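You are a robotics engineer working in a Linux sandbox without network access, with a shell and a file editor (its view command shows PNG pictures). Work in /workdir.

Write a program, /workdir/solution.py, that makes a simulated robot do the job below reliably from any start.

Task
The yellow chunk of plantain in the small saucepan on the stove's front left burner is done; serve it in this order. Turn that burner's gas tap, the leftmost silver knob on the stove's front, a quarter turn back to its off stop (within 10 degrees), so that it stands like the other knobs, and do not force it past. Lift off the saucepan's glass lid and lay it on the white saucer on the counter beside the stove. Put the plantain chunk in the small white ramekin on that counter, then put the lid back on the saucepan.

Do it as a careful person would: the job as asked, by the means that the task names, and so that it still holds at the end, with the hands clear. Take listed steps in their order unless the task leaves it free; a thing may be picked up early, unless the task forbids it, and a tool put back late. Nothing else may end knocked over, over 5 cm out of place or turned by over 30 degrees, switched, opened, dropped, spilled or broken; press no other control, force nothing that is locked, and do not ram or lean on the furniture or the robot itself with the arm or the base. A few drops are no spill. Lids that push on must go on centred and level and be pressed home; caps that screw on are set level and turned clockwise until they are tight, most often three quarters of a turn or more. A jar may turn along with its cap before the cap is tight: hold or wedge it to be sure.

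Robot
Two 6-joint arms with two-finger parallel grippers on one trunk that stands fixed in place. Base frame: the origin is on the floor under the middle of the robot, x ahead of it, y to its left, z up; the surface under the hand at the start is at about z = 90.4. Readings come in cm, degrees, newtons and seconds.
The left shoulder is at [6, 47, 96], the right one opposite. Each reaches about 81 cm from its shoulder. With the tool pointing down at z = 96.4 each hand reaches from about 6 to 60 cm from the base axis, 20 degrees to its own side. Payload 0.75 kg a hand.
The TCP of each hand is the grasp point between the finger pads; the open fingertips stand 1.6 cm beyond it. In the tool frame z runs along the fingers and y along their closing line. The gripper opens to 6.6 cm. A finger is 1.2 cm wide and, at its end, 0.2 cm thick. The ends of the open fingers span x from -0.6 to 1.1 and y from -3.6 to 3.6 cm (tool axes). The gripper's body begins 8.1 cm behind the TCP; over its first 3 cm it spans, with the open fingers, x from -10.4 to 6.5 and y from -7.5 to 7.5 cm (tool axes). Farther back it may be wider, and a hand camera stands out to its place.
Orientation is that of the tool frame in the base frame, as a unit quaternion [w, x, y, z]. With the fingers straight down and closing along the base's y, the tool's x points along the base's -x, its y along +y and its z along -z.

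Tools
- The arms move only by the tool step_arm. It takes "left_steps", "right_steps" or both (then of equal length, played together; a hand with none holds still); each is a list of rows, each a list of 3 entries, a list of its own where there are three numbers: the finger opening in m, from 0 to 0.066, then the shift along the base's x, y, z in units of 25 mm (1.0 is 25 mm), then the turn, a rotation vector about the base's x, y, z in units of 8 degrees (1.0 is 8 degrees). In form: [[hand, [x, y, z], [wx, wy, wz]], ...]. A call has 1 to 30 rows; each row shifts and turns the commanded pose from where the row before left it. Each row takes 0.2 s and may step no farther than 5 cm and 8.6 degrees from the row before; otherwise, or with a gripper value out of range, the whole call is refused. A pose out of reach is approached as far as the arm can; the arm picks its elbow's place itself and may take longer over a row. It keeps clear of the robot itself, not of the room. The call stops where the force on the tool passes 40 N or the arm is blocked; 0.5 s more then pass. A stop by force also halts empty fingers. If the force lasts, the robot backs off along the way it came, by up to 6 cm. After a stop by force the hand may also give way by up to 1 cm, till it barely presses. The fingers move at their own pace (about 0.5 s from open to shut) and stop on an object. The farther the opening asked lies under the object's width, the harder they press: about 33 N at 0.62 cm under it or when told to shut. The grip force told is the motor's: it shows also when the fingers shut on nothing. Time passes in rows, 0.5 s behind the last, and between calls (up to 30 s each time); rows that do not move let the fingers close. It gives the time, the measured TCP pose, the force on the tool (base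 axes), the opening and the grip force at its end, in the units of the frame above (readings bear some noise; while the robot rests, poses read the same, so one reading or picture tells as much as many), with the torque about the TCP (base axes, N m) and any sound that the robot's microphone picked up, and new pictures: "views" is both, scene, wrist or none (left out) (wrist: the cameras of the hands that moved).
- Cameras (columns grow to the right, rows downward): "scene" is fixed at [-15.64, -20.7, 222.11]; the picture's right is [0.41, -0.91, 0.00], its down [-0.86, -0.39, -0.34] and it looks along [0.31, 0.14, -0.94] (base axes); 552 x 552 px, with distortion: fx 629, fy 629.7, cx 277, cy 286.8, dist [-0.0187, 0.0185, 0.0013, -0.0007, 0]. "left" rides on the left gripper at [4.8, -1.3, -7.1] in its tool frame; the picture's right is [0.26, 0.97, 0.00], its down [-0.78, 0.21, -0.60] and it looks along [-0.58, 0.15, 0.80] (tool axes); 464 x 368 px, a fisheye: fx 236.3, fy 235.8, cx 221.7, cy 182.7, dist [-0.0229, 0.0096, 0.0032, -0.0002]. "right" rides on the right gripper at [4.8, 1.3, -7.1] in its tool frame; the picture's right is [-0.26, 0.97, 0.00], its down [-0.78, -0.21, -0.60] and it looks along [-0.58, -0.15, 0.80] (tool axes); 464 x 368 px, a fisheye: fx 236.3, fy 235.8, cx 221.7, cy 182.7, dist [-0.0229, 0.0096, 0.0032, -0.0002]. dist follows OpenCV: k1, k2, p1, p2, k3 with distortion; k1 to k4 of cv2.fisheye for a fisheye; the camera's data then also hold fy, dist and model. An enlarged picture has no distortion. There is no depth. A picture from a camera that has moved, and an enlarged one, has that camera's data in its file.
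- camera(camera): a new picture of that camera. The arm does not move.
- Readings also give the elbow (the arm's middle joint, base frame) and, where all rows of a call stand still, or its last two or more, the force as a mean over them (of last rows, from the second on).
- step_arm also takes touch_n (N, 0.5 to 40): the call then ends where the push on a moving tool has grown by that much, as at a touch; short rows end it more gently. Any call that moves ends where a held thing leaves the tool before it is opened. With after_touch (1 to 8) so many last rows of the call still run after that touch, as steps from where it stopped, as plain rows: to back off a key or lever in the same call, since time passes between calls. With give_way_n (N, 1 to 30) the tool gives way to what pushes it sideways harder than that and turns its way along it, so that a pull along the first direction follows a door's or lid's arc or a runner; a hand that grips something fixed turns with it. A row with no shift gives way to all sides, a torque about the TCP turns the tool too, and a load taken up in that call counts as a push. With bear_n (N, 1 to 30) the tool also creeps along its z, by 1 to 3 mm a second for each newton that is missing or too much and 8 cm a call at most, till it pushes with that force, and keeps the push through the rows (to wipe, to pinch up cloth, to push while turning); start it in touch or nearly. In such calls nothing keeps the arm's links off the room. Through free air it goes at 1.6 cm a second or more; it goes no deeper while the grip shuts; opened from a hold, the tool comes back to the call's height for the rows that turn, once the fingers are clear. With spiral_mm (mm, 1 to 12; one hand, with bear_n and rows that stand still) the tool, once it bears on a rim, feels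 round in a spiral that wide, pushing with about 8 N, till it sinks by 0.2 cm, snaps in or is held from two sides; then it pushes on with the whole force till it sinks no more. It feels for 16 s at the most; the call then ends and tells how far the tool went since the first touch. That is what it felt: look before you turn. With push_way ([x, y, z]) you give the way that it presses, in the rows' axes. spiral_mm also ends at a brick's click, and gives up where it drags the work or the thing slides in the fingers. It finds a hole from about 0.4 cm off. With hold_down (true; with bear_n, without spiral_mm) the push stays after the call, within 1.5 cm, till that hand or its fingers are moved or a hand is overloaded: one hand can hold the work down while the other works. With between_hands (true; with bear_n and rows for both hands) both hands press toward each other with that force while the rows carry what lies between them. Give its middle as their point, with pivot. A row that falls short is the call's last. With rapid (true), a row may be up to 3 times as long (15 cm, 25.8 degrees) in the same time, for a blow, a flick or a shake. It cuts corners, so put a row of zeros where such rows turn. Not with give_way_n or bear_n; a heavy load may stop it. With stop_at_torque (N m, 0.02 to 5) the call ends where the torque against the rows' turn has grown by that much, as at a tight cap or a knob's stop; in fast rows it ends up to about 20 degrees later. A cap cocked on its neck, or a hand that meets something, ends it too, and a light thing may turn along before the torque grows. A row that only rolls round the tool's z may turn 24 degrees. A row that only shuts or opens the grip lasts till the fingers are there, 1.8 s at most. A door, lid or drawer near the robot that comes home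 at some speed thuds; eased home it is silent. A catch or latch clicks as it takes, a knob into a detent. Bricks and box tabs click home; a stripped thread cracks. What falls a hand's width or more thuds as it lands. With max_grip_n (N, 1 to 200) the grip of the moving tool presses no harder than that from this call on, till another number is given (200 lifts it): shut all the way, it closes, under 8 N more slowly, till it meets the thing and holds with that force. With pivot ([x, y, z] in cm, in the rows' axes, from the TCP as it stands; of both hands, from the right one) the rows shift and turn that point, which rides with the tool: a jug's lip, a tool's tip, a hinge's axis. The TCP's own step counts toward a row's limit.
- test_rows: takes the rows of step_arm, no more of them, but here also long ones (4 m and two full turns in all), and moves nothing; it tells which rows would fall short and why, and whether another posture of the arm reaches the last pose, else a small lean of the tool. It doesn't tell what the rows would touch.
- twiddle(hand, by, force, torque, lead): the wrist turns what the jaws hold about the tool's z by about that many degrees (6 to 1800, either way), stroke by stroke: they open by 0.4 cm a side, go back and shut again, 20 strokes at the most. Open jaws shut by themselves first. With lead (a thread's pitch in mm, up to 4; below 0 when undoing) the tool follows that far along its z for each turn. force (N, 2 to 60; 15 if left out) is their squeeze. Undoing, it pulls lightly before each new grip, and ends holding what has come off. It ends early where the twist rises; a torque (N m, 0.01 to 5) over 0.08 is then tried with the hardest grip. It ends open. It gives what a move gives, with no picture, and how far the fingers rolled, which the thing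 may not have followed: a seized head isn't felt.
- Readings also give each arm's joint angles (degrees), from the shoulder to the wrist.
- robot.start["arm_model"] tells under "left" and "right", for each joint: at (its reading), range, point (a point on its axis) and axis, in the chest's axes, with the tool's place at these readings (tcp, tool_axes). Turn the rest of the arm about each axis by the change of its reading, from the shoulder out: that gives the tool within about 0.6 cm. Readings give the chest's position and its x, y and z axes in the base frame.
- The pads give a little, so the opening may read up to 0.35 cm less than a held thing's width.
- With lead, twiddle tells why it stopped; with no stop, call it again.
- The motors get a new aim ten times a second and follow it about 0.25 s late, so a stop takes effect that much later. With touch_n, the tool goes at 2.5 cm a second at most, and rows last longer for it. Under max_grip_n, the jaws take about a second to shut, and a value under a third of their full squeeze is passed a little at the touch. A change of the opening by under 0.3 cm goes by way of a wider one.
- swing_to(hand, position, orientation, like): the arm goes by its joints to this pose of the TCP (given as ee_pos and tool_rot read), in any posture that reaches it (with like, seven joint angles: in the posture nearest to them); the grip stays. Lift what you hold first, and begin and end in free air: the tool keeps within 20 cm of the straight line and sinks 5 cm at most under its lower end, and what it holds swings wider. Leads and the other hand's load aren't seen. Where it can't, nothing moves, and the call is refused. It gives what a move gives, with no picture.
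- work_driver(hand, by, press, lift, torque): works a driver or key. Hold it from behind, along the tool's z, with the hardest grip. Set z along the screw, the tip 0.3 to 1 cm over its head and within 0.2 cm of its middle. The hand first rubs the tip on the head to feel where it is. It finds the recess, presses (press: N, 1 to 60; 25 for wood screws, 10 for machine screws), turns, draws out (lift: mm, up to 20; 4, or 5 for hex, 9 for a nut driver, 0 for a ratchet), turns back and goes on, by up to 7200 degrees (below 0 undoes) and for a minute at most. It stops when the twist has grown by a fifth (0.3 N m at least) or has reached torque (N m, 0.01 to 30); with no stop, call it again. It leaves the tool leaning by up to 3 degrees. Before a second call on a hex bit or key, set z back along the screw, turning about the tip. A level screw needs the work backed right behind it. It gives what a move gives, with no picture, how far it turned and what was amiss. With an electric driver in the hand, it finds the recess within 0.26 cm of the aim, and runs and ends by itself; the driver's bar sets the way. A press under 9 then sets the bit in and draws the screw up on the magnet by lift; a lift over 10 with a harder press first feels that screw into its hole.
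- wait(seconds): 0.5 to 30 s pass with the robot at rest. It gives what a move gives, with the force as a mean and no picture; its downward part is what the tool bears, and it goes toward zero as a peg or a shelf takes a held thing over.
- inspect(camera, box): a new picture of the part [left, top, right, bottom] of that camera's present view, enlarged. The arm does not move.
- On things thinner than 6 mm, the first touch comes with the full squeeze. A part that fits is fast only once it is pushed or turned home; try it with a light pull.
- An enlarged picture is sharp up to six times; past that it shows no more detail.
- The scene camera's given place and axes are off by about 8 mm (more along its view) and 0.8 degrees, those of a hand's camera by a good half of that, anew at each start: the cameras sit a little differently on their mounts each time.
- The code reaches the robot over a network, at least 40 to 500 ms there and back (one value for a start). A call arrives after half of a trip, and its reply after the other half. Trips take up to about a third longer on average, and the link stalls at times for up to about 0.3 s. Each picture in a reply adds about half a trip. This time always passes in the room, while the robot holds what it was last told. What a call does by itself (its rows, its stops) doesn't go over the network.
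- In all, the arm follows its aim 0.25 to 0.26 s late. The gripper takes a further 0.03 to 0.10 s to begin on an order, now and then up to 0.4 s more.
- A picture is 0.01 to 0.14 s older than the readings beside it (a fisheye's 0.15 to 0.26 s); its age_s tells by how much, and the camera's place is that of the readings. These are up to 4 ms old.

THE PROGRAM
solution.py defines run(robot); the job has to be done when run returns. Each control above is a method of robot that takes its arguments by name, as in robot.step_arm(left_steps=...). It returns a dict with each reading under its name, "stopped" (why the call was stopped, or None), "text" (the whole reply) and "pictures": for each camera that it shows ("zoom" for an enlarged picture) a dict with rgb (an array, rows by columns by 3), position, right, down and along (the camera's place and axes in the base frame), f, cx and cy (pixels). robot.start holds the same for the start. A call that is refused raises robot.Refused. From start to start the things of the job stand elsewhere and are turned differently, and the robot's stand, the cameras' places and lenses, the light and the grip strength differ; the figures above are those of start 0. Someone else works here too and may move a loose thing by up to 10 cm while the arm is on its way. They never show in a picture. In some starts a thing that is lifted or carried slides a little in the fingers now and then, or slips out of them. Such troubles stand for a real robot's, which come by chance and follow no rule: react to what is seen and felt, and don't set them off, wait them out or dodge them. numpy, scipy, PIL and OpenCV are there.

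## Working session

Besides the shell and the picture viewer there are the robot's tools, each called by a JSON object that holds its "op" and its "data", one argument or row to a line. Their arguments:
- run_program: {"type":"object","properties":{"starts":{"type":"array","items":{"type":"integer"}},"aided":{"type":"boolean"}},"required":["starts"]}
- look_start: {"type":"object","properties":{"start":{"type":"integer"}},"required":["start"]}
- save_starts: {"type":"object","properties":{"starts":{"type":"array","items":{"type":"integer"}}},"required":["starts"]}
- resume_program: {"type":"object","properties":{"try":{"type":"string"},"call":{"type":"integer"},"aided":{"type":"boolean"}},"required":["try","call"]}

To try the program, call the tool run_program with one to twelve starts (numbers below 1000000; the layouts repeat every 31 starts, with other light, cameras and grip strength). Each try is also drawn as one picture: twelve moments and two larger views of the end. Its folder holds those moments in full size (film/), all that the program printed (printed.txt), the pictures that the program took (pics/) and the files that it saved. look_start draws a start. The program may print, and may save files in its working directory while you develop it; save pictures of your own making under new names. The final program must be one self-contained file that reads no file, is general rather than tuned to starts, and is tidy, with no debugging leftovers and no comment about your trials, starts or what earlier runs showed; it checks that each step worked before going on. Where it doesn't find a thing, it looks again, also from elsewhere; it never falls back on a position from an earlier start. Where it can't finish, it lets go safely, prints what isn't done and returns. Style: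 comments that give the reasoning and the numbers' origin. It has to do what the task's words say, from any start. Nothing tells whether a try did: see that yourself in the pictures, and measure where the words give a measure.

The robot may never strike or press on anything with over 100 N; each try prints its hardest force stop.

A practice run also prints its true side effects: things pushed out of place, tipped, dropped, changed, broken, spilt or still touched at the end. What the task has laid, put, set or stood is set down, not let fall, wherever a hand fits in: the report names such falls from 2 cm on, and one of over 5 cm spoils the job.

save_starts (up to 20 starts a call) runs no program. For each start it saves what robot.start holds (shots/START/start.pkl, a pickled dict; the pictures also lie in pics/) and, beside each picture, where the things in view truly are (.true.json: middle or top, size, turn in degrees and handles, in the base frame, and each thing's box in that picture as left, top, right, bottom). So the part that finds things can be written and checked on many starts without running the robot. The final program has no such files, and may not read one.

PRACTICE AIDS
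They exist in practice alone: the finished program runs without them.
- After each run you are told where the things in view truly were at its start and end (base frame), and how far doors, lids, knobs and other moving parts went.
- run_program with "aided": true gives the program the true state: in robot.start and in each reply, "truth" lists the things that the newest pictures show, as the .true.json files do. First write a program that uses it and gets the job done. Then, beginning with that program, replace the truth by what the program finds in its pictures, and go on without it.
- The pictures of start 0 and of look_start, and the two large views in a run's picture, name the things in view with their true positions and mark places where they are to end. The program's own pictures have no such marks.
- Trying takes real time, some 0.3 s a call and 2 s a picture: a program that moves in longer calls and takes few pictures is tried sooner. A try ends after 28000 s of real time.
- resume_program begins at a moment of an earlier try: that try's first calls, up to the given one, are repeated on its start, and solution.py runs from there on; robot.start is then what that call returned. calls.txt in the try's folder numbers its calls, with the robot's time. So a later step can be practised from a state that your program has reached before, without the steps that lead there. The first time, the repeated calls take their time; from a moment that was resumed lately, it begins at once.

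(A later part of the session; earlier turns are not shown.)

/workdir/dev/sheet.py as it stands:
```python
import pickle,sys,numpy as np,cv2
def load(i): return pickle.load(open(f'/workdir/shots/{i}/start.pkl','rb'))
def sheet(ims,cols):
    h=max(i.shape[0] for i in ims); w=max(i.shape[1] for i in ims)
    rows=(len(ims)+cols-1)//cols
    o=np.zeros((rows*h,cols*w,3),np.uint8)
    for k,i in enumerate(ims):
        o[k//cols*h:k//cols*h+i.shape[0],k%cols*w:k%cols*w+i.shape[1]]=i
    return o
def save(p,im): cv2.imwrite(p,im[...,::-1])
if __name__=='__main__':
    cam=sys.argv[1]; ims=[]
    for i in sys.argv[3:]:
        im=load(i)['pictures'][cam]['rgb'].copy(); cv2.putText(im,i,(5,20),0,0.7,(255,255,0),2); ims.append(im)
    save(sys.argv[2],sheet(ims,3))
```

View /workdir/dev/a.png

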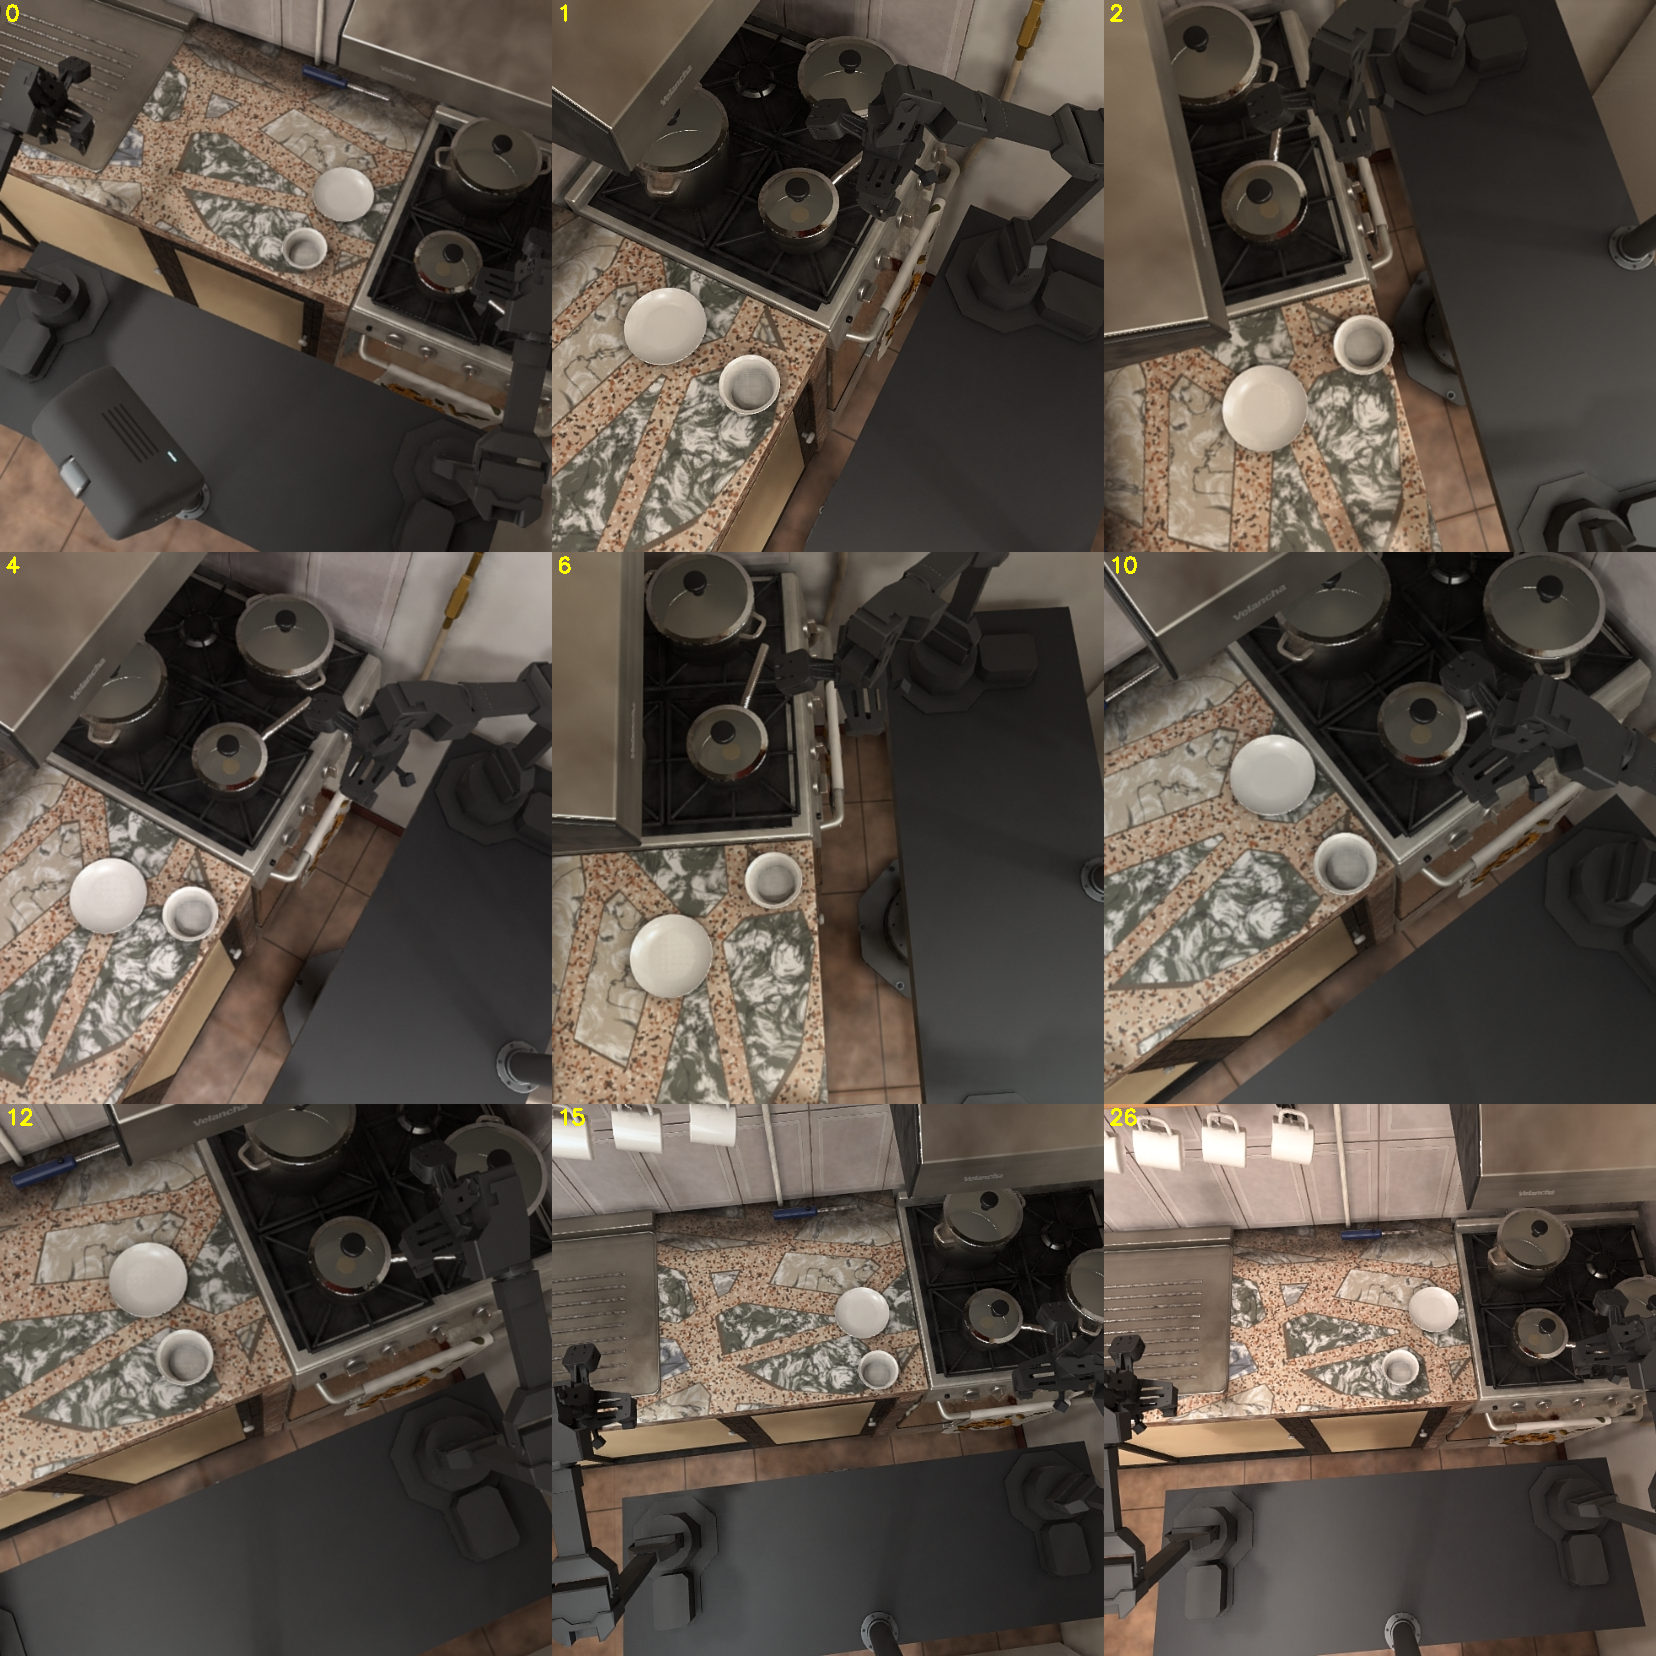

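View /workdir/dev/b.png

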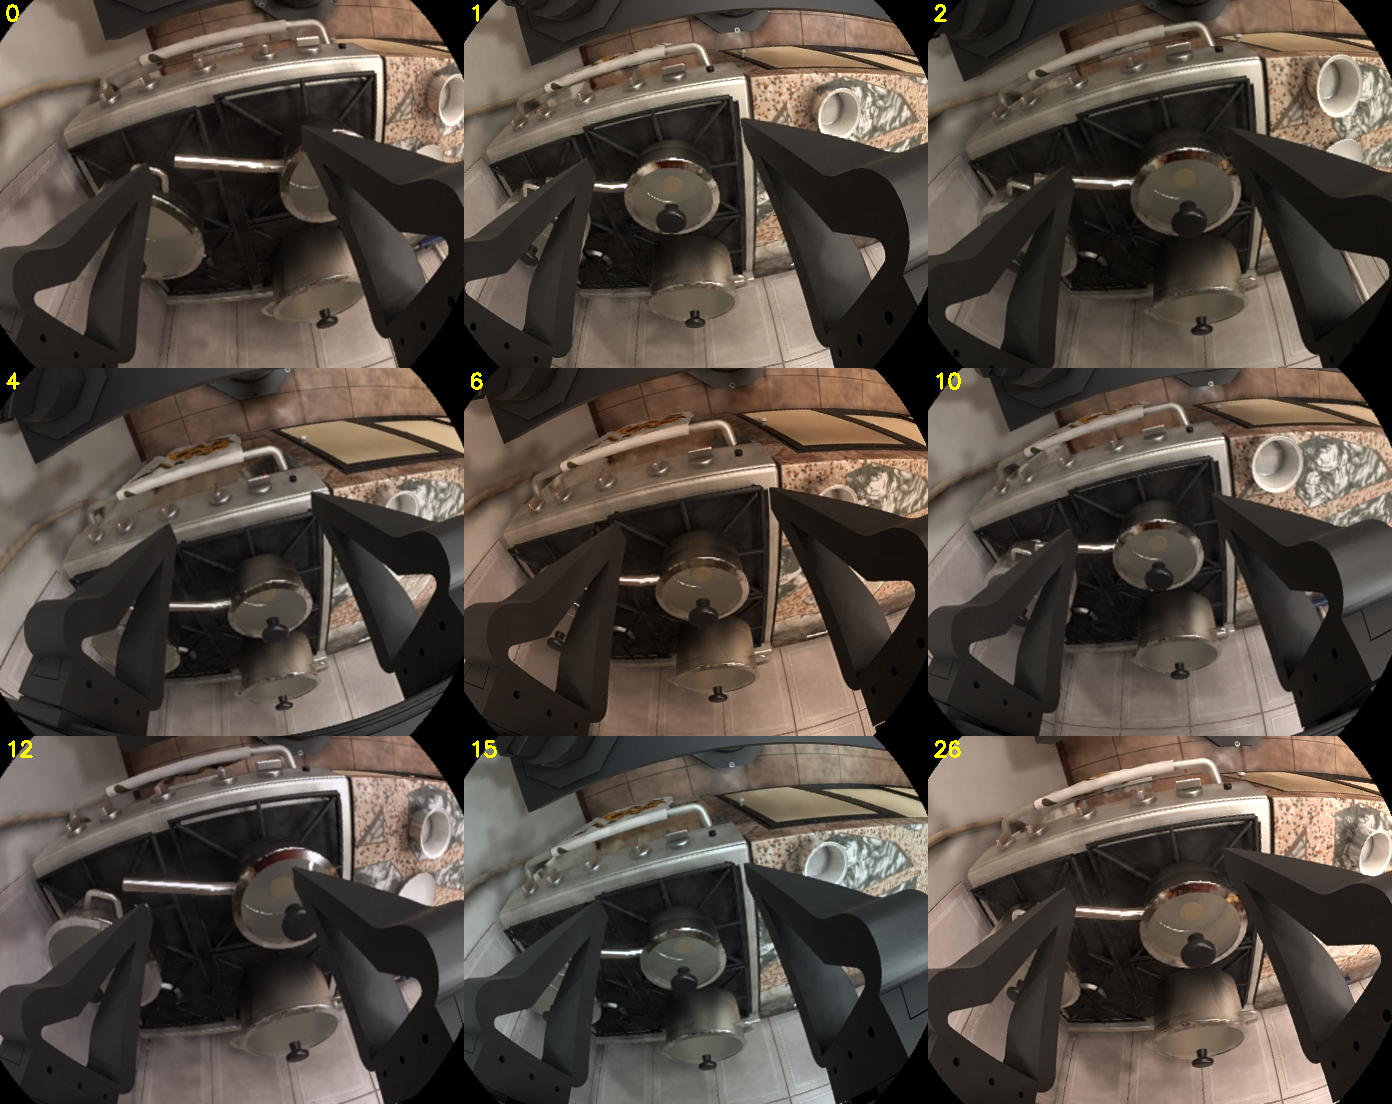

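```bash
cd /workdir; cat > dev/geo.py <<'E'
import numpy as np, cv2, pickle, json
from scipy.spatial.transform import Rotation as Rot
def load(i): return pickle.load(open(f'/workdir/shots/{i}/start.pkl','rb'))
def truth(i):
    T={}
    for c in ['scene','right','left']:
        for t in json.load(open(f'/workdir/shots/{i}/pics/000_{c}.true.json'))['things']: T[t['name']]=t
    return T
def axes(p):
    R=np.array([p['right'],p['down'],p['along']],float).T
    u,_,v=np.linalg.svd(R); return u@v
def project(p,X):
    X=np.asarray(X,float); c=(X-np.asarray(p['position']))@axes(p)
    f=p['f'];fy=p.get('fy',f);d=p.get('dist')
    if p.get('model')=='fisheye':
        r=np.hypot(c[...,0],c[...,1])+1e-12;t=np.arctan2(r,c[...,2]);t2=t*t
        s=t*(1+t2*(d[0]+t2*(d[1]+t2*(d[2]+t2*d[3]))))/r
        x,y=c[...,0]*s,c[...,1]*s
    else:
        x,y=c[...,0]/c[...,2],c[...,1]/c[...,2]
        if d is not None:
            r2=x*x+y*y;k=1+r2*(d[0]+r2*(d[1]+r2*d[4]))
            x,y=x*k+2*d[2]*x*y+d[3]*(r2+2*x*x),y*k+d[2]*(r2+2*y*y)+2*d[3]*x*y
    return np.stack([p['cx']+f*x,p['cy']+fy*y],-1)
def ray(p,uv):
    uv=np.asarray(uv,float);f=p['f'];fy=p.get('fy',f);d=p.get('dist')
    x=(uv[...,0]-p['cx'])/f;y=(uv[...,1]-p['cy'])/fy
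    if p.get('model')=='fisheye':
        rd=np.hypot(x,y)+1e-12;t=rd.copy()
        for _ in range(8):
            t2=t*t;t=rd/(1+t2*(d[0]+t2*(d[1]+t2*(d[2]+t2*d[3]))))
        c=np.stack([x/rd*np.sin(t),y/rd*np.sin(t),np.cos(t)],-1)
    else:
        if d is not None:
            x0,y0=x,y
            for _ in range(8):
                r2=x*x+y*y;k=1+r2*(d[0]+r2*(d[1]+r2*d[4]))
                x,y=(x0-2*d[2]*x*y-d[3]*(r2+2*x*x))/k,(y0-d[2]*(r2+2*y*y)-2*d[3]*x*y)/k
        c=np.stack([x,y,np.ones_like(x)],-1);c/=np.linalg.norm(c,axis=-1,keepdims=True)
    return c@axes(p).T
def tri(obs):
    A=np.zeros((3,3));b=np.zeros(3)
    for o,r in obs:
        M=np.eye(3)-np.outer(r,r);A+=M;b+=M@o
    X=np.linalg.solve(A,b)
    return X,[round(float(np.linalg.norm(np.cross(X-o,r))),2) for o,r in obs]
def onz(p,uv,z):
    r=ray(p,uv);o=np.asarray(p['position']);return o+r*((z-o[2])/r[...,2])[...,None]
def quat(q): return Rot.from_quat([q[1],q[2],q[3],q[0]]).as_matrix()
E
python3 - <<'E'
import sys; sys.path.insert(0,'/workdir/dev')
from geo import *
np.set_printoptions(precision=2,suppress=True)
obs=[]
for i,uv in [(15,(535,338)),(26,(502,354)),(4,(491,148)),(6,(328,62)),(1,(419,207)),(10,(513,246))]:
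    p=load(i)['pictures']['scene']; obs.append((p['position'],ray(p,uv)))
print(tri(obs))
for i in range(12):
    s=load(i);p=s['pictures']['right'];R=quat(s['right_tool_rot'])
    print(i,R.T@(p['position']-s['right_ee_pos']),R.T@p['along'],R.T@p['right'])
# oven handle corner, stove-relative
obs=[]
for i,uv in [(0,(361,352)),(1,(322,335)),(2,(283,262)),(4,(293,326)),(6,(286,270)),(10,(339,328)),(12,(327,296))]:
    p=load(i)['pictures']['scene'];k=np.array(truth(i)['front left burner knob']['centre']);k[2]=0; obs.append((p['position']-k,ray(p,uv)))
print(tri(obs))
E
```

```text
(array([ 16.68, -53.63,  96.87]), [0.67, 1.89, 4.51, 2.49, 3.94, 1.92])
0 [ 4.71  1.18 -7.14] [-0.58 -0.15  0.8 ] [-0.26  0.97 -0.  ]
1 [ 4.69  1.36 -7.12] [-0.58 -0.15  0.8 ] [-0.25  0.97 -0.  ]
2 [ 4.66  1.27 -7.15] [-0.58 -0.15  0.8 ] [-0.26  0.97 -0.  ]
3 [ 4.86  1.35 -7.11] [-0.58 -0.15  0.8 ] [-0.26  0.97 -0.  ]
4 [ 4.82  1.42 -7.11] [-0.58 -0.15  0.8 ] [-0.26  0.97  0.  ]
5 [ 4.65  1.22 -7.14] [-0.58 -0.15  0.8 ] [-0.25  0.97  0.  ]
6 [ 4.8   1.12 -7.14] [-0.58 -0.15  0.8 ] [-0.26  0.97 -0.  ]
7 [ 4.77  1.37 -7.1 ] [-0.58 -0.15  0.8 ] [-0.26  0.97  0.  ]
8 [ 4.72  1.29 -7.11] [-0.58 -0.15  0.8 ] [-0.26  0.97  0.  ]
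9 [ 4.7   1.39 -7.14] [-0.58 -0.15  0.8 ] [-0.26  0.97  0.  ]
10 [ 4.9   1.23 -7.11] [-0.58 -0.15  0.8 ] [-0.26  0.97 -0.  ]
11 [ 4.82  1.37 -7.09] [-0.58 -0.15  0.8 ] [-0.26  0.97 -0.  ]
(array([-3.31,  5.19, 76.93]), [1.78, 2.28, 1.37, 0.89, 1.44, 2.11, 3.83])
```

```bash
cd /workdir; python3 - <<'E'
import sys; sys.path.insert(0,'/workdir/dev')
from geo import *
from sheet import *
np.set_printoptions(precision=2,suppress=True)
for i,uv in [(15,(535,338)),(26,(502,354)),(4,(491,148)),(6,(328,62)),(1,(419,207)),(10,(513,246))]:
    p=load(i)['pictures']['scene']; print(i,onz(p,uv,83.3),onz(p,uv,75))
# ortho views at z=83.3
ims=[]
for i in [0,1,15,26,10,6]:
    p=load(i)['pictures']['scene']
    xs=np.arange(80,-30,-0.25);ys=np.arange(30,-100,-0.25)
    Y,X=np.meshgrid(ys,xs);P=np.stack([X,Y,0*X+83.3],-1)
    uv=project(p,P).astype(np.float32)
    im=cv2.remap(p['rgb'],uv[...,0],uv[...,1],cv2.INTER_LINEAR)
    im=np.clip(255*(im/255.)**0.7,0,255).astype(np.uint8)
    for x in range(-20,80,10): cv2.line(im,(0,(80-x)*4),(12,(80-x)*4),(255,255,0)); cv2.putText(im,str(x),(14,(80-x)*4+4),0,.4,(255,255,0))
    for y in range(-90,30,10): cv2.putText(im,str(y),((30-y)*4-8,12),0,.35,(255,255,0))
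    ims.append(im)
save('dev/a.png',sheet(ims,3))
E
```

```text
15 [ 18.14 -61.44  83.3 ] [ 18.67 -66.44  75.  ]
26 [ 17.38 -59.04  83.3 ] [ 18.11 -63.65  75.  ]
4 [ 15.57 -69.74  83.3 ] [ 14.98 -76.12  75.  ]
6 [ 17.2  -63.58  83.3 ] [ 16.01 -69.42  75.  ]
1 [ 16.04 -57.83  83.3 ] [ 16.39 -63.15  75.  ]
10 [ 15.88 -61.62  83.3 ] [ 16.33 -65.76  75.  ]
```

View /workdir/dev/a.png

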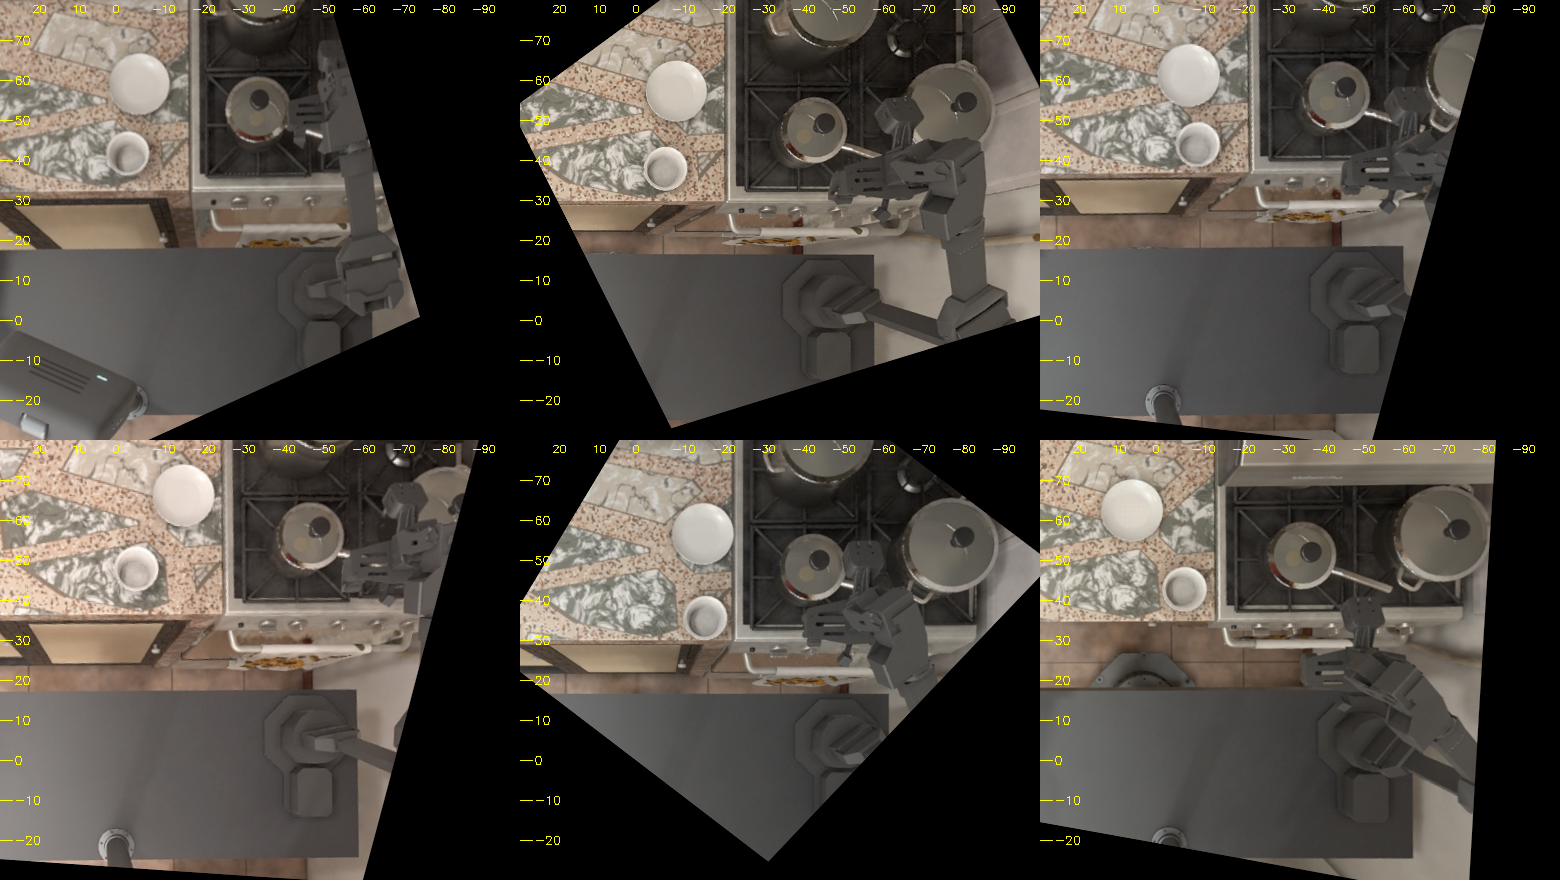

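```bash
cd /workdir; cat > dev/exp_head.py <<'E'
import numpy as np, pickle, os
from scipy.spatial.transform import Rotation as Rot
np.set_printoptions(precision=2,suppress=True)
def quat(q): return Rot.from_quat([q[1],q[2],q[3],q[0]]).as_matrix()
def rv(v): return Rot.from_rotvec(np.radians(v)).as_matrix()
DOWN=np.diag([-1.,1,-1])
LOG=[]
class Arm:
    def __init__(s,robot,hand='right'):
        s.r=robot;s.h=hand;s.last=robot.start
        s.cp=s.p.copy();s.cR=s.R.copy();s.g=0.066
    @property
    def p(s): return np.array(s.last[s.h+'_ee_pos'])
    @property
    def R(s): return quat(s.last[s.h+'_tool_rot'])
    def show(s,tag):
        l=s.last
        print(tag,'t',l['time'],'p',s.p,'dp',s.p-s.cp,'dR',np.degrees(Rot.from_matrix(s.R@s.cR.T).as_rotvec()),'F',l[s.h+'_wrist_force'],'M',l[s.h+'_moment'],'w',l[s.h+'_grip_width'],l[s.h+'_grasp_force'],'q',l[s.h+'_joint angles'],l['stopped'] or '')
    def go(s,p=None,R=None,g=None,step=2.5,ang=7,tag='',hold=0,**k):
        p=s.cp if p is None else np.array(p,float);R=s.cR if R is None else R
        if g is not None: s.g=g
        d=p-s.cp;w=np.degrees(Rot.from_matrix(R@s.cR.T).as_rotvec())
        n=max(1,int(np.ceil(max(np.linalg.norm(d)/step,np.linalg.norm(w)/ang))))
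        rows=[[s.g,list(d/n/2.5),list(w/n/8)]]*n+[[s.g,[0,0,0],[0,0,0]]]*hold
        for i in range(0,len(rows),30):
            s.last=s.r.step_arm(**{s.h+'_steps':rows[i:i+30]},**k)
            if s.last['stopped']: break
        s.cp=p;s.cR=R;s.show(tag);LOG.append((tag,s.last))
        if s.last['stopped']: print(s.last['text'][:300])
        return s.last
    def pic(s,tag,cam=None,box=None):
        cam=cam or s.h
        r=s.r.camera(camera=cam) if box is None else s.r.inspect(camera=cam,box=[int(b) for b in box])
        LOG.append((tag,dict(s.last,pictures=r['pictures'],truth=r.get('truth'),ptext=r['text'])));return r
def dump():
    pickle.dump(LOG,open('log.pkl','wb'))
def axes(p):
    R=np.array([p['right'],p['down'],p['along']],float).T
    u,_,v=np.linalg.svd(R); return u@v
def project(p,X):
    X=np.asarray(X,float); c=(X-np.asarray(p['position']))@axes(p)
    f=p['f'];fy=p.get('fy',f);d=p.get('dist')
    if p.get('model')=='fisheye':
        r=np.hypot(c[...,0],c[...,1])+1e-12;t=np.arctan2(r,c[...,2]);t2=t*t
        s=t*(1+t2*(d[0]+t2*(d[1]+t2*(d[2]+t2*d[3]))))/r
        x,y=c[...,0]*s,c[...,1]*s
    else:
        x,y=c[...,0]/c[...,2],c[...,1]/c[...,2]
    return np.stack([p['cx']+f*x,p['cy']+fy*y],-1)
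def things(r): 
    t=r['truth']
    if isinstance(t,dict): t=t.get('things',t)
    return t
E
cat dev/exp_head.py > solution.py; cat >> solution.py <<'E'
def run(robot):
    print(os.getcwd(), robot.start.keys(), str(robot.start['truth'])[:300], [m for m in dir(robot) if m[0]!='_'])
    a=Arm(robot)
    a.go(tag='zero'); a.go(tag='zero'); a.go(tag='zero')
    K=np.array([27.2,-27.4,85.5])
    a.go([27,-27.4,112],DOWN,tag='a')
    for al,d in [(30,18),(40,10),(45,5)]:
        R=rv([0,-al,0])@DOWN
        a.go(K-R[:,2]*d,R,tag=f'al{al}')
        r=a.pic(f'al{al}');u,v=project(r['pictures']['right'],K)
        z=a.pic(f'al{al}z',box=[u-60,v-60,u+60,v+60])
    print(z['text'], {k:v for k,v in z['pictures']['zoom'].items() if k!='rgb'})
    a.pic('scene','scene')
    dump()
E
```

```text
(no output)
```

{"op": "run_program", "data": {
  "starts": [0],
  "aided": true
}}

```text
start 0: the program ran to its end; ended at 13 s after 14 calls; force stops 0; side effects: none; picture: runs/003_start0/film.png
truly, at the start (base frame, cm): front left burner knob middle [28.1, -27.4, 85.4], turned to 90.0 degrees (shut 0.0, open 160.0); saucepan lid middle [43.5, -30.8, 103.0], turned -90.0 degrees; saucer middle [54.6, -3.6, 90.9], turned 97.0 degrees; fried plantain chunk middle [43.5, -30.8, 95.3], turned -90.0 degrees; ramekin middle [36.9, -1.3, 92.5], turned 55.0 degrees; saucepan middle [41.1, -36.7, 97.5], turned -112.0 degrees; stew pot lid middle [47.5, -59.0, 104.3], turned -90.0 degrees; oven knob middle [28.1, -45.0, 85.4], turned to 0.0 degrees (shut 0.0, open 210.0); back left burner knob middle [28.1, -34.9, 85.4], turned to 0.0 degrees (shut 0.0, open 160.0); stew pot middle [47.5, -59.0, 97.7], turned -30.0 degrees; back right burner knob middle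 [28.1, -54.8, 85.4], turned to 0.0 degrees (shut 0.0, open 160.0); spark button middle [28.5, -21.0, 85.1], slid to -0.0 (shut 0.0, open 0.4); front right burner knob middle [28.1, -62.6, 85.4], turned to 0.0 degrees (shut 0.0, open 160.0); tall pot lid middle [68.5, -31.8, 108.0], turned -90.0 degrees; tall pot middle [68.5, -31.8, 99.6], turned -70.0 degrees
truly, at the end (base frame, cm): front left burner knob middle [28.1, -27.4, 85.4], turned to 90.0 degrees (shut 0.0, open 160.0); saucepan lid middle [43.5, -30.8, 103.0], turned -90.0 degrees; saucer middle [54.6, -3.6, 90.9], turned 97.0 degrees; fried plantain chunk middle [43.5, -30.8, 95.3], turned -90.0 degrees; ramekin middle [36.9, -1.3, 92.5], turned 55.0 degrees; back left burner knob middle [28.1, -34.9, 85.4], turned to 0.0 degrees (shut 0.0, open 160.0); spark button middle [28.5, -21.0, 85.1], slid to -0.0 (shut 0.0, open 0.4); oven knob middle [28.1, -45.0, 85.4], turned to 0.0 degrees (shut 0.0, open 210.0); saucepan middle [41.1, -36.7, 97.5], turned -112.0 degrees; back right burner knob middle [28.1, -54.8, 85.4], turned to 0.0 degrees (shut 0.0, open 160.0); sunflower tea towel middle [23.9, -42.2, 64.9], its own corners [[23.0, -27.5, 49.8], [22.5, -55.0, 48.6], [25.2, -56.4, 54.4], [24.6, -28.9, 53.1]], 6% lying open; front right burner knob middle [28.1, -62.6, 85.4], turned to 0.0 degrees (shut 0.0, open 160.0); oven door middle [30.1, -44.2, 55.6], turned to -0.0 degrees (shut 0.0, open 88.0); stew pot middle [47.5, -59.0, 97.7], turned -30.0 degrees; stew pot lid middle [47.5, -59.0, 104.3], turned -90.0 degrees
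truly, parts that move: front left burner knob turns from 0 (shut) to 160 (open) degrees: 90 at the start, 90 to 90 on the way, 90 at the end; oven knob turns from 0 (shut) to 210 (open) degrees: 0 at the start, 0 to 0 on the way, 0 at the end; back left burner knob turns from 0 (shut) to 160 (open) degrees: 0 at the start, 0 to 0 on the way, 0 at the end; back right burner knob turns from 0 (shut) to 160 (open) degrees: 0 at the start, 0 to 0 on the way, 0 at the end; spark button slides from 0 (shut) to 4 (open) mm: -0 at the start, -0 to -0 on the way, -0 at the end; front right burner knob turns from 0 (shut) to 160 (open) degrees: 0 at the start, 0 to 0 on the way, 0 at the end; oven door turns from 0 (shut) to 88 (open) degrees: -0 at the start, -0 to -0 on the way, -0 at the end
/workdir/runs/003_start0 dict_keys(['stopped', 'text', 'time', 'left_ee_pos', 'left_tool_rot', 'left_wrist_force', 'left_moment', 'left_grip_width', 'left_grasp_force', 'left_joint angles', 'left_elbow', 'right_ee_pos', 'right_tool_rot', 'right_wrist_force', 'right_moment', 'right_grip_width', 'right_grasp_force', 'right_joint angles', 'right_elbow', 'chest position', 'chest axes', 'truth', 'pictures', 'arm_model']) [{'name': 'front left burner knob', 'centre': [28.1, -27.4, 85.4], 'handles': [[27.2, -27.4, 85.5]], 'moves': 'turns', 'axis': [-0.99, 0.0, 0.17], 'pivot': [29.0, -27.4, 85.2], 'now': 90.0, 'shut_open': [0.0, 160.0]}, {'name': 'saucepan lid', 'centre': [43.5, -30.8, 103.0], 'size': [13.8, 13.8, 5.5] ['Refused', 'start']
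zero t 0.9 p [ 29.73 -41.41 117.07] dp [0. 0. 0.] dR [ 0.11  0.   -0.  ] F [-1.5, 0.0, -2.4] M [0.02, -0.32, -0.05] w 6.61 0.1 q [13.3, -17.8, 0.0, 87.0, -0.1, 111.2, 13.2] 
zero t 1.8 p [ 29.73 -41.42 117.08] dp [ 0.   -0.01  0.01] dR [ 0.11 -0.   -0.11] F [-1.2, -0.2, -3.0] M [0.01, -0.28, -0.07] w 6.61 0.1 q [13.3, -17.8, 0.0, 87.0, -0.1, 111.2, 13.1] 
zero t 2.8 p [ 29.73 -41.42 117.08] dp [ 0.   -0.01  0.01] dR [ 0.11 -0.   -0.11] F [-2.0, 1.7, -1.9] M [-0.03, -0.31, -0.07] w 6.61 0.0 q [13.3, -17.8, 0.0, 87.0, -0.1, 111.2, 13.1] 
a t 4.9 p [ 26.92 -27.57 112.39] dp [-0.08 -0.17  0.39] dR [ 0.11 -0.23  0.23] F [-1.4, -0.8, 4.3] M [-0.26, 0.39, 0.07] w 6.61 0.1 q [42.9, -13.0, 0.0, 91.9, 0.0, 101.0, 42.7] 
al30 t 6.9 p [ 18.15 -27.43 101.15] dp [-0.05 -0.03  0.06] dR [-1.11 -0.02 -0.3 ] F [0.8, 11.9, 3.5] M [-0.41, 0.08, -0.21] w 6.61 0.1 q [83.7, -28.7, 0.0, 131.7, -30.8, 76.7, 90.8] 
al40 t 9.2 p [ 20.63 -27.47  93.69] dp [-0.14 -0.07  0.53] dR [ 0.55 -0.35 -0.17] F [-1.3, 1.6, 7.9] M [-0.28, -0.01, -0.28] w 6.61 0.1 q [84.9, -20.8, 0.0, 145.8, -47.5, 60.7, 111.6] 
al45 t 11.3 p [ 23.42 -27.46  89.56] dp [-0.24 -0.06  0.52] dR [ 0.3  -0.54 -0.12] F [-2.5, 3.1, 8.0] M [-0.21, -0.19, -0.3] w 6.61 0.0 q [80.9, -10.2, 0.0, 150.4, -63.0, 52.2, 127.4] 
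3.33 times; it has an f, cx and cy of its own {'position': array([ 15.09, -26.29,  91.06]), 'right': array([0.18, 0.97, 0.19]), 'down': array([ 0.12, -0.21,  0.97]), 'along': array([ 0.98, -0.15, -0.15]), 'f': 786.8, 'cx': 230.7, 'cy': 489.7, 'age_s': 0.179}
```

```bash
cd /workdir; ls runs/003_start0 runs/003_start0/pics runs/003_start0/film; cat > dev/showlog.py <<'E'
import sys,pickle; sys.path.insert(0,'/workdir/dev')
from sheet import *
L=pickle.load(open(sys.argv[1]+'/log.pkl','rb'))
ims=[]
for t,r in L:
    for c,p in (r.get('pictures') or {}).items():
        if len(sys.argv)>3 and t not in sys.argv[3:]: continue
        im=p['rgb'].copy(); cv2.putText(im,t,(5,20),0,0.6,(255,255,0),1); ims.append(im); print(t,c,im.shape)
save('/workdir/dev/a.png',sheet(ims,int(sys.argv[2])))
E
python3 dev/showlog.py runs/003_start0 3 al30 al30z al40 al40z al45 al45z
```

```text
runs/003_start0:
calls.txt
film
film.png
log.pkl
pics
printed.txt
solution.py

runs/003_start0/film:
00_0s.png
01_0s.png
02_7s.png
03_7s.png
04_7s.png
05_12s.png
06_12s.png
07_12s.png
08_12s.png
09_12s.png
10_13s.png
11_13s.png

runs/003_start0/pics:
000_left.json
000_left.png
000_right.json
000_right.png
000_scene.json
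000_scene.png
007_right.json
007_right.png
008_zoom.json
008_zoom.png
010_right.json
010_right.png
011_zoom.json
011_zoom.png
013_right.json
013_right.png
014_zoom.json
014_zoom.png
016_scene.json
016_scene.png
al30 right (368, 464, 3)
al30z zoom (464, 464, 3)
al40 right (368, 464, 3)
al40z zoom (464, 464, 3)
al45 right (368, 464, 3)
al45z zoom (464, 464, 3)
```

View /workdir/dev/a.png

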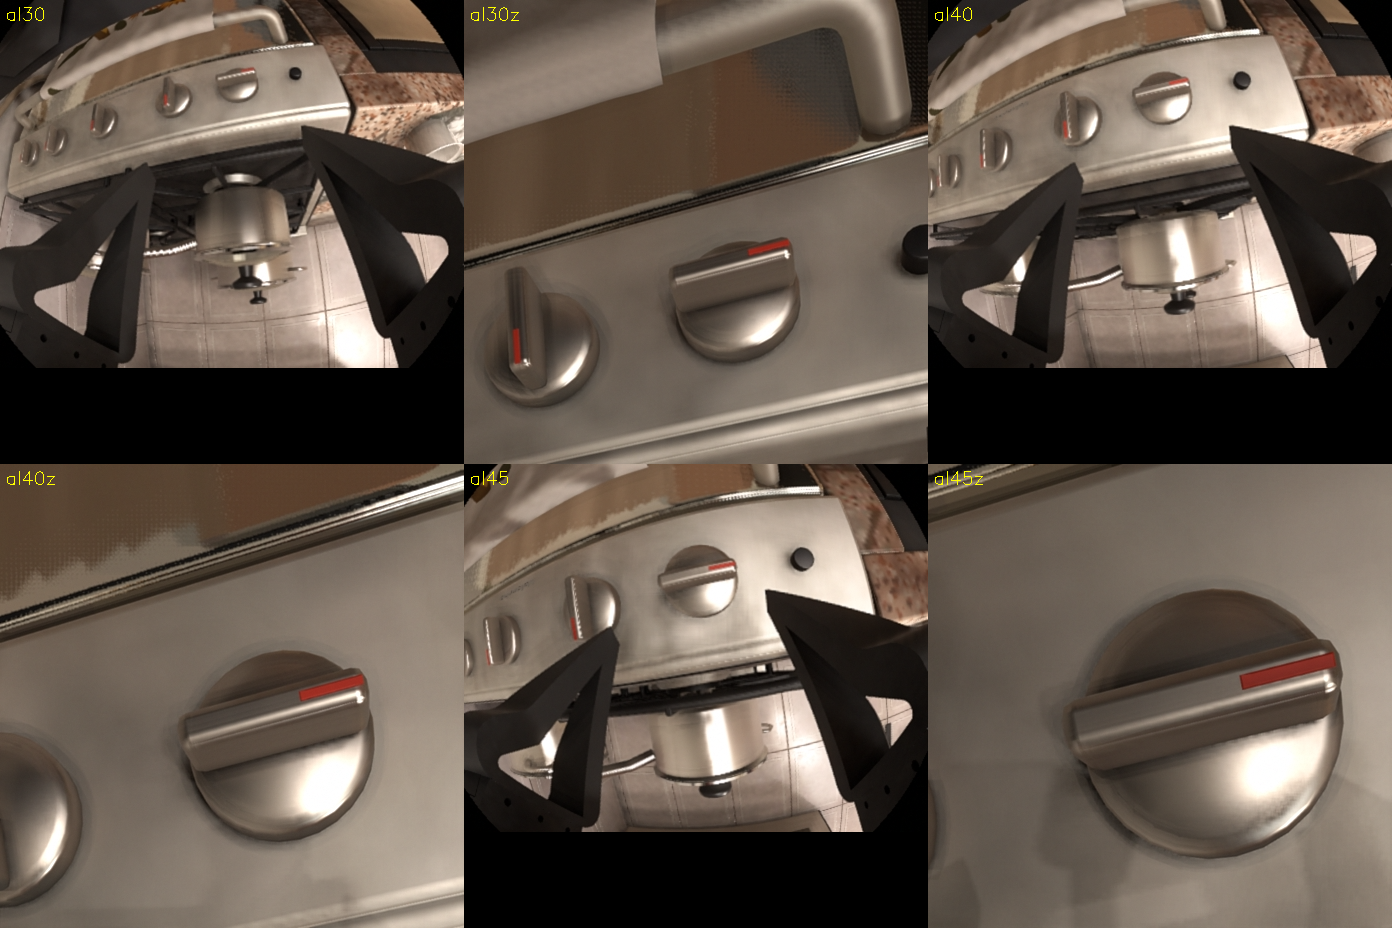

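View /workdir/runs/003_start0/film.png

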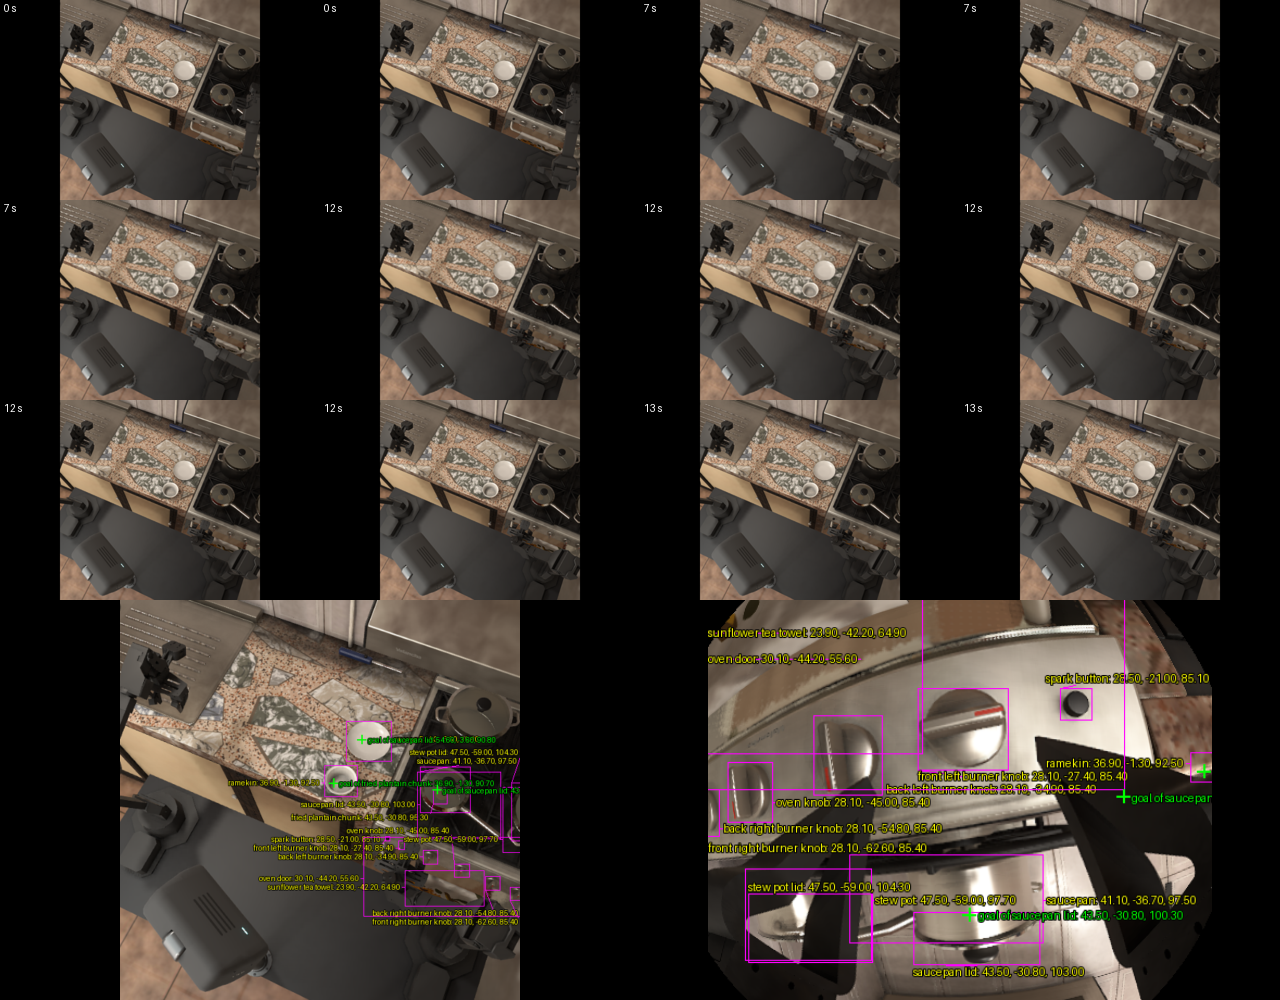

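```bash
cd /workdir; cat dev/exp_head.py > solution.py; cat >> solution.py <<'E'
def run(robot):
    a=Arm(robot)
    T={t['name']:t for t in robot.start['truth']}
    K=np.array(T['front left burner knob']['handles'][0])
    a.go([27,K[1]+3,112],DOWN,tag='a')
    R=rv([0,-30,0])@DOWN
    a.go(K-R[:,2]*10,R,tag='b')
    # reachability
    for al in [25,35,45,55]:
      for az in [-20,0,20,40]:
        for roll in [0,-30]:
            R=rv([-az,0,0])@rv([0,-al,0])@DOWN@rv([0,0,roll])
            d=K-a.cp;w=np.degrees(Rot.from_matrix(R@a.cR.T).as_rotvec())
            r=robot.test_rows(right_steps=[[0.03,list(d/2.5/3),list(w/24)]]*3)
            print(al,az,roll,r['text'][:170].replace('\n',' '))
    R=rv([0,-35,0])@DOWN
    a.go(K-R[:,2]*6,R,tag='c')
    for g in [0.066,0.04,0.02,0.0]:
        a.go(g=g,hold=3,tag=f'g{g}')
        a.pic(f'g{g}');a.pic(f'g{g}z',box=[110,60,340,290])
    a.go(g=0.066,hold=3)
    for i in range(6): a.go(a.cp+[0,0.15,0],tag='y+')
    for i in range(6): a.go(a.cp+[0,-0.15,0],tag='y-')
    for i in range(6): a.go(a.cp+[0,0,0.15],tag='z+')
    dump()
E
```

```text
(no output)
```

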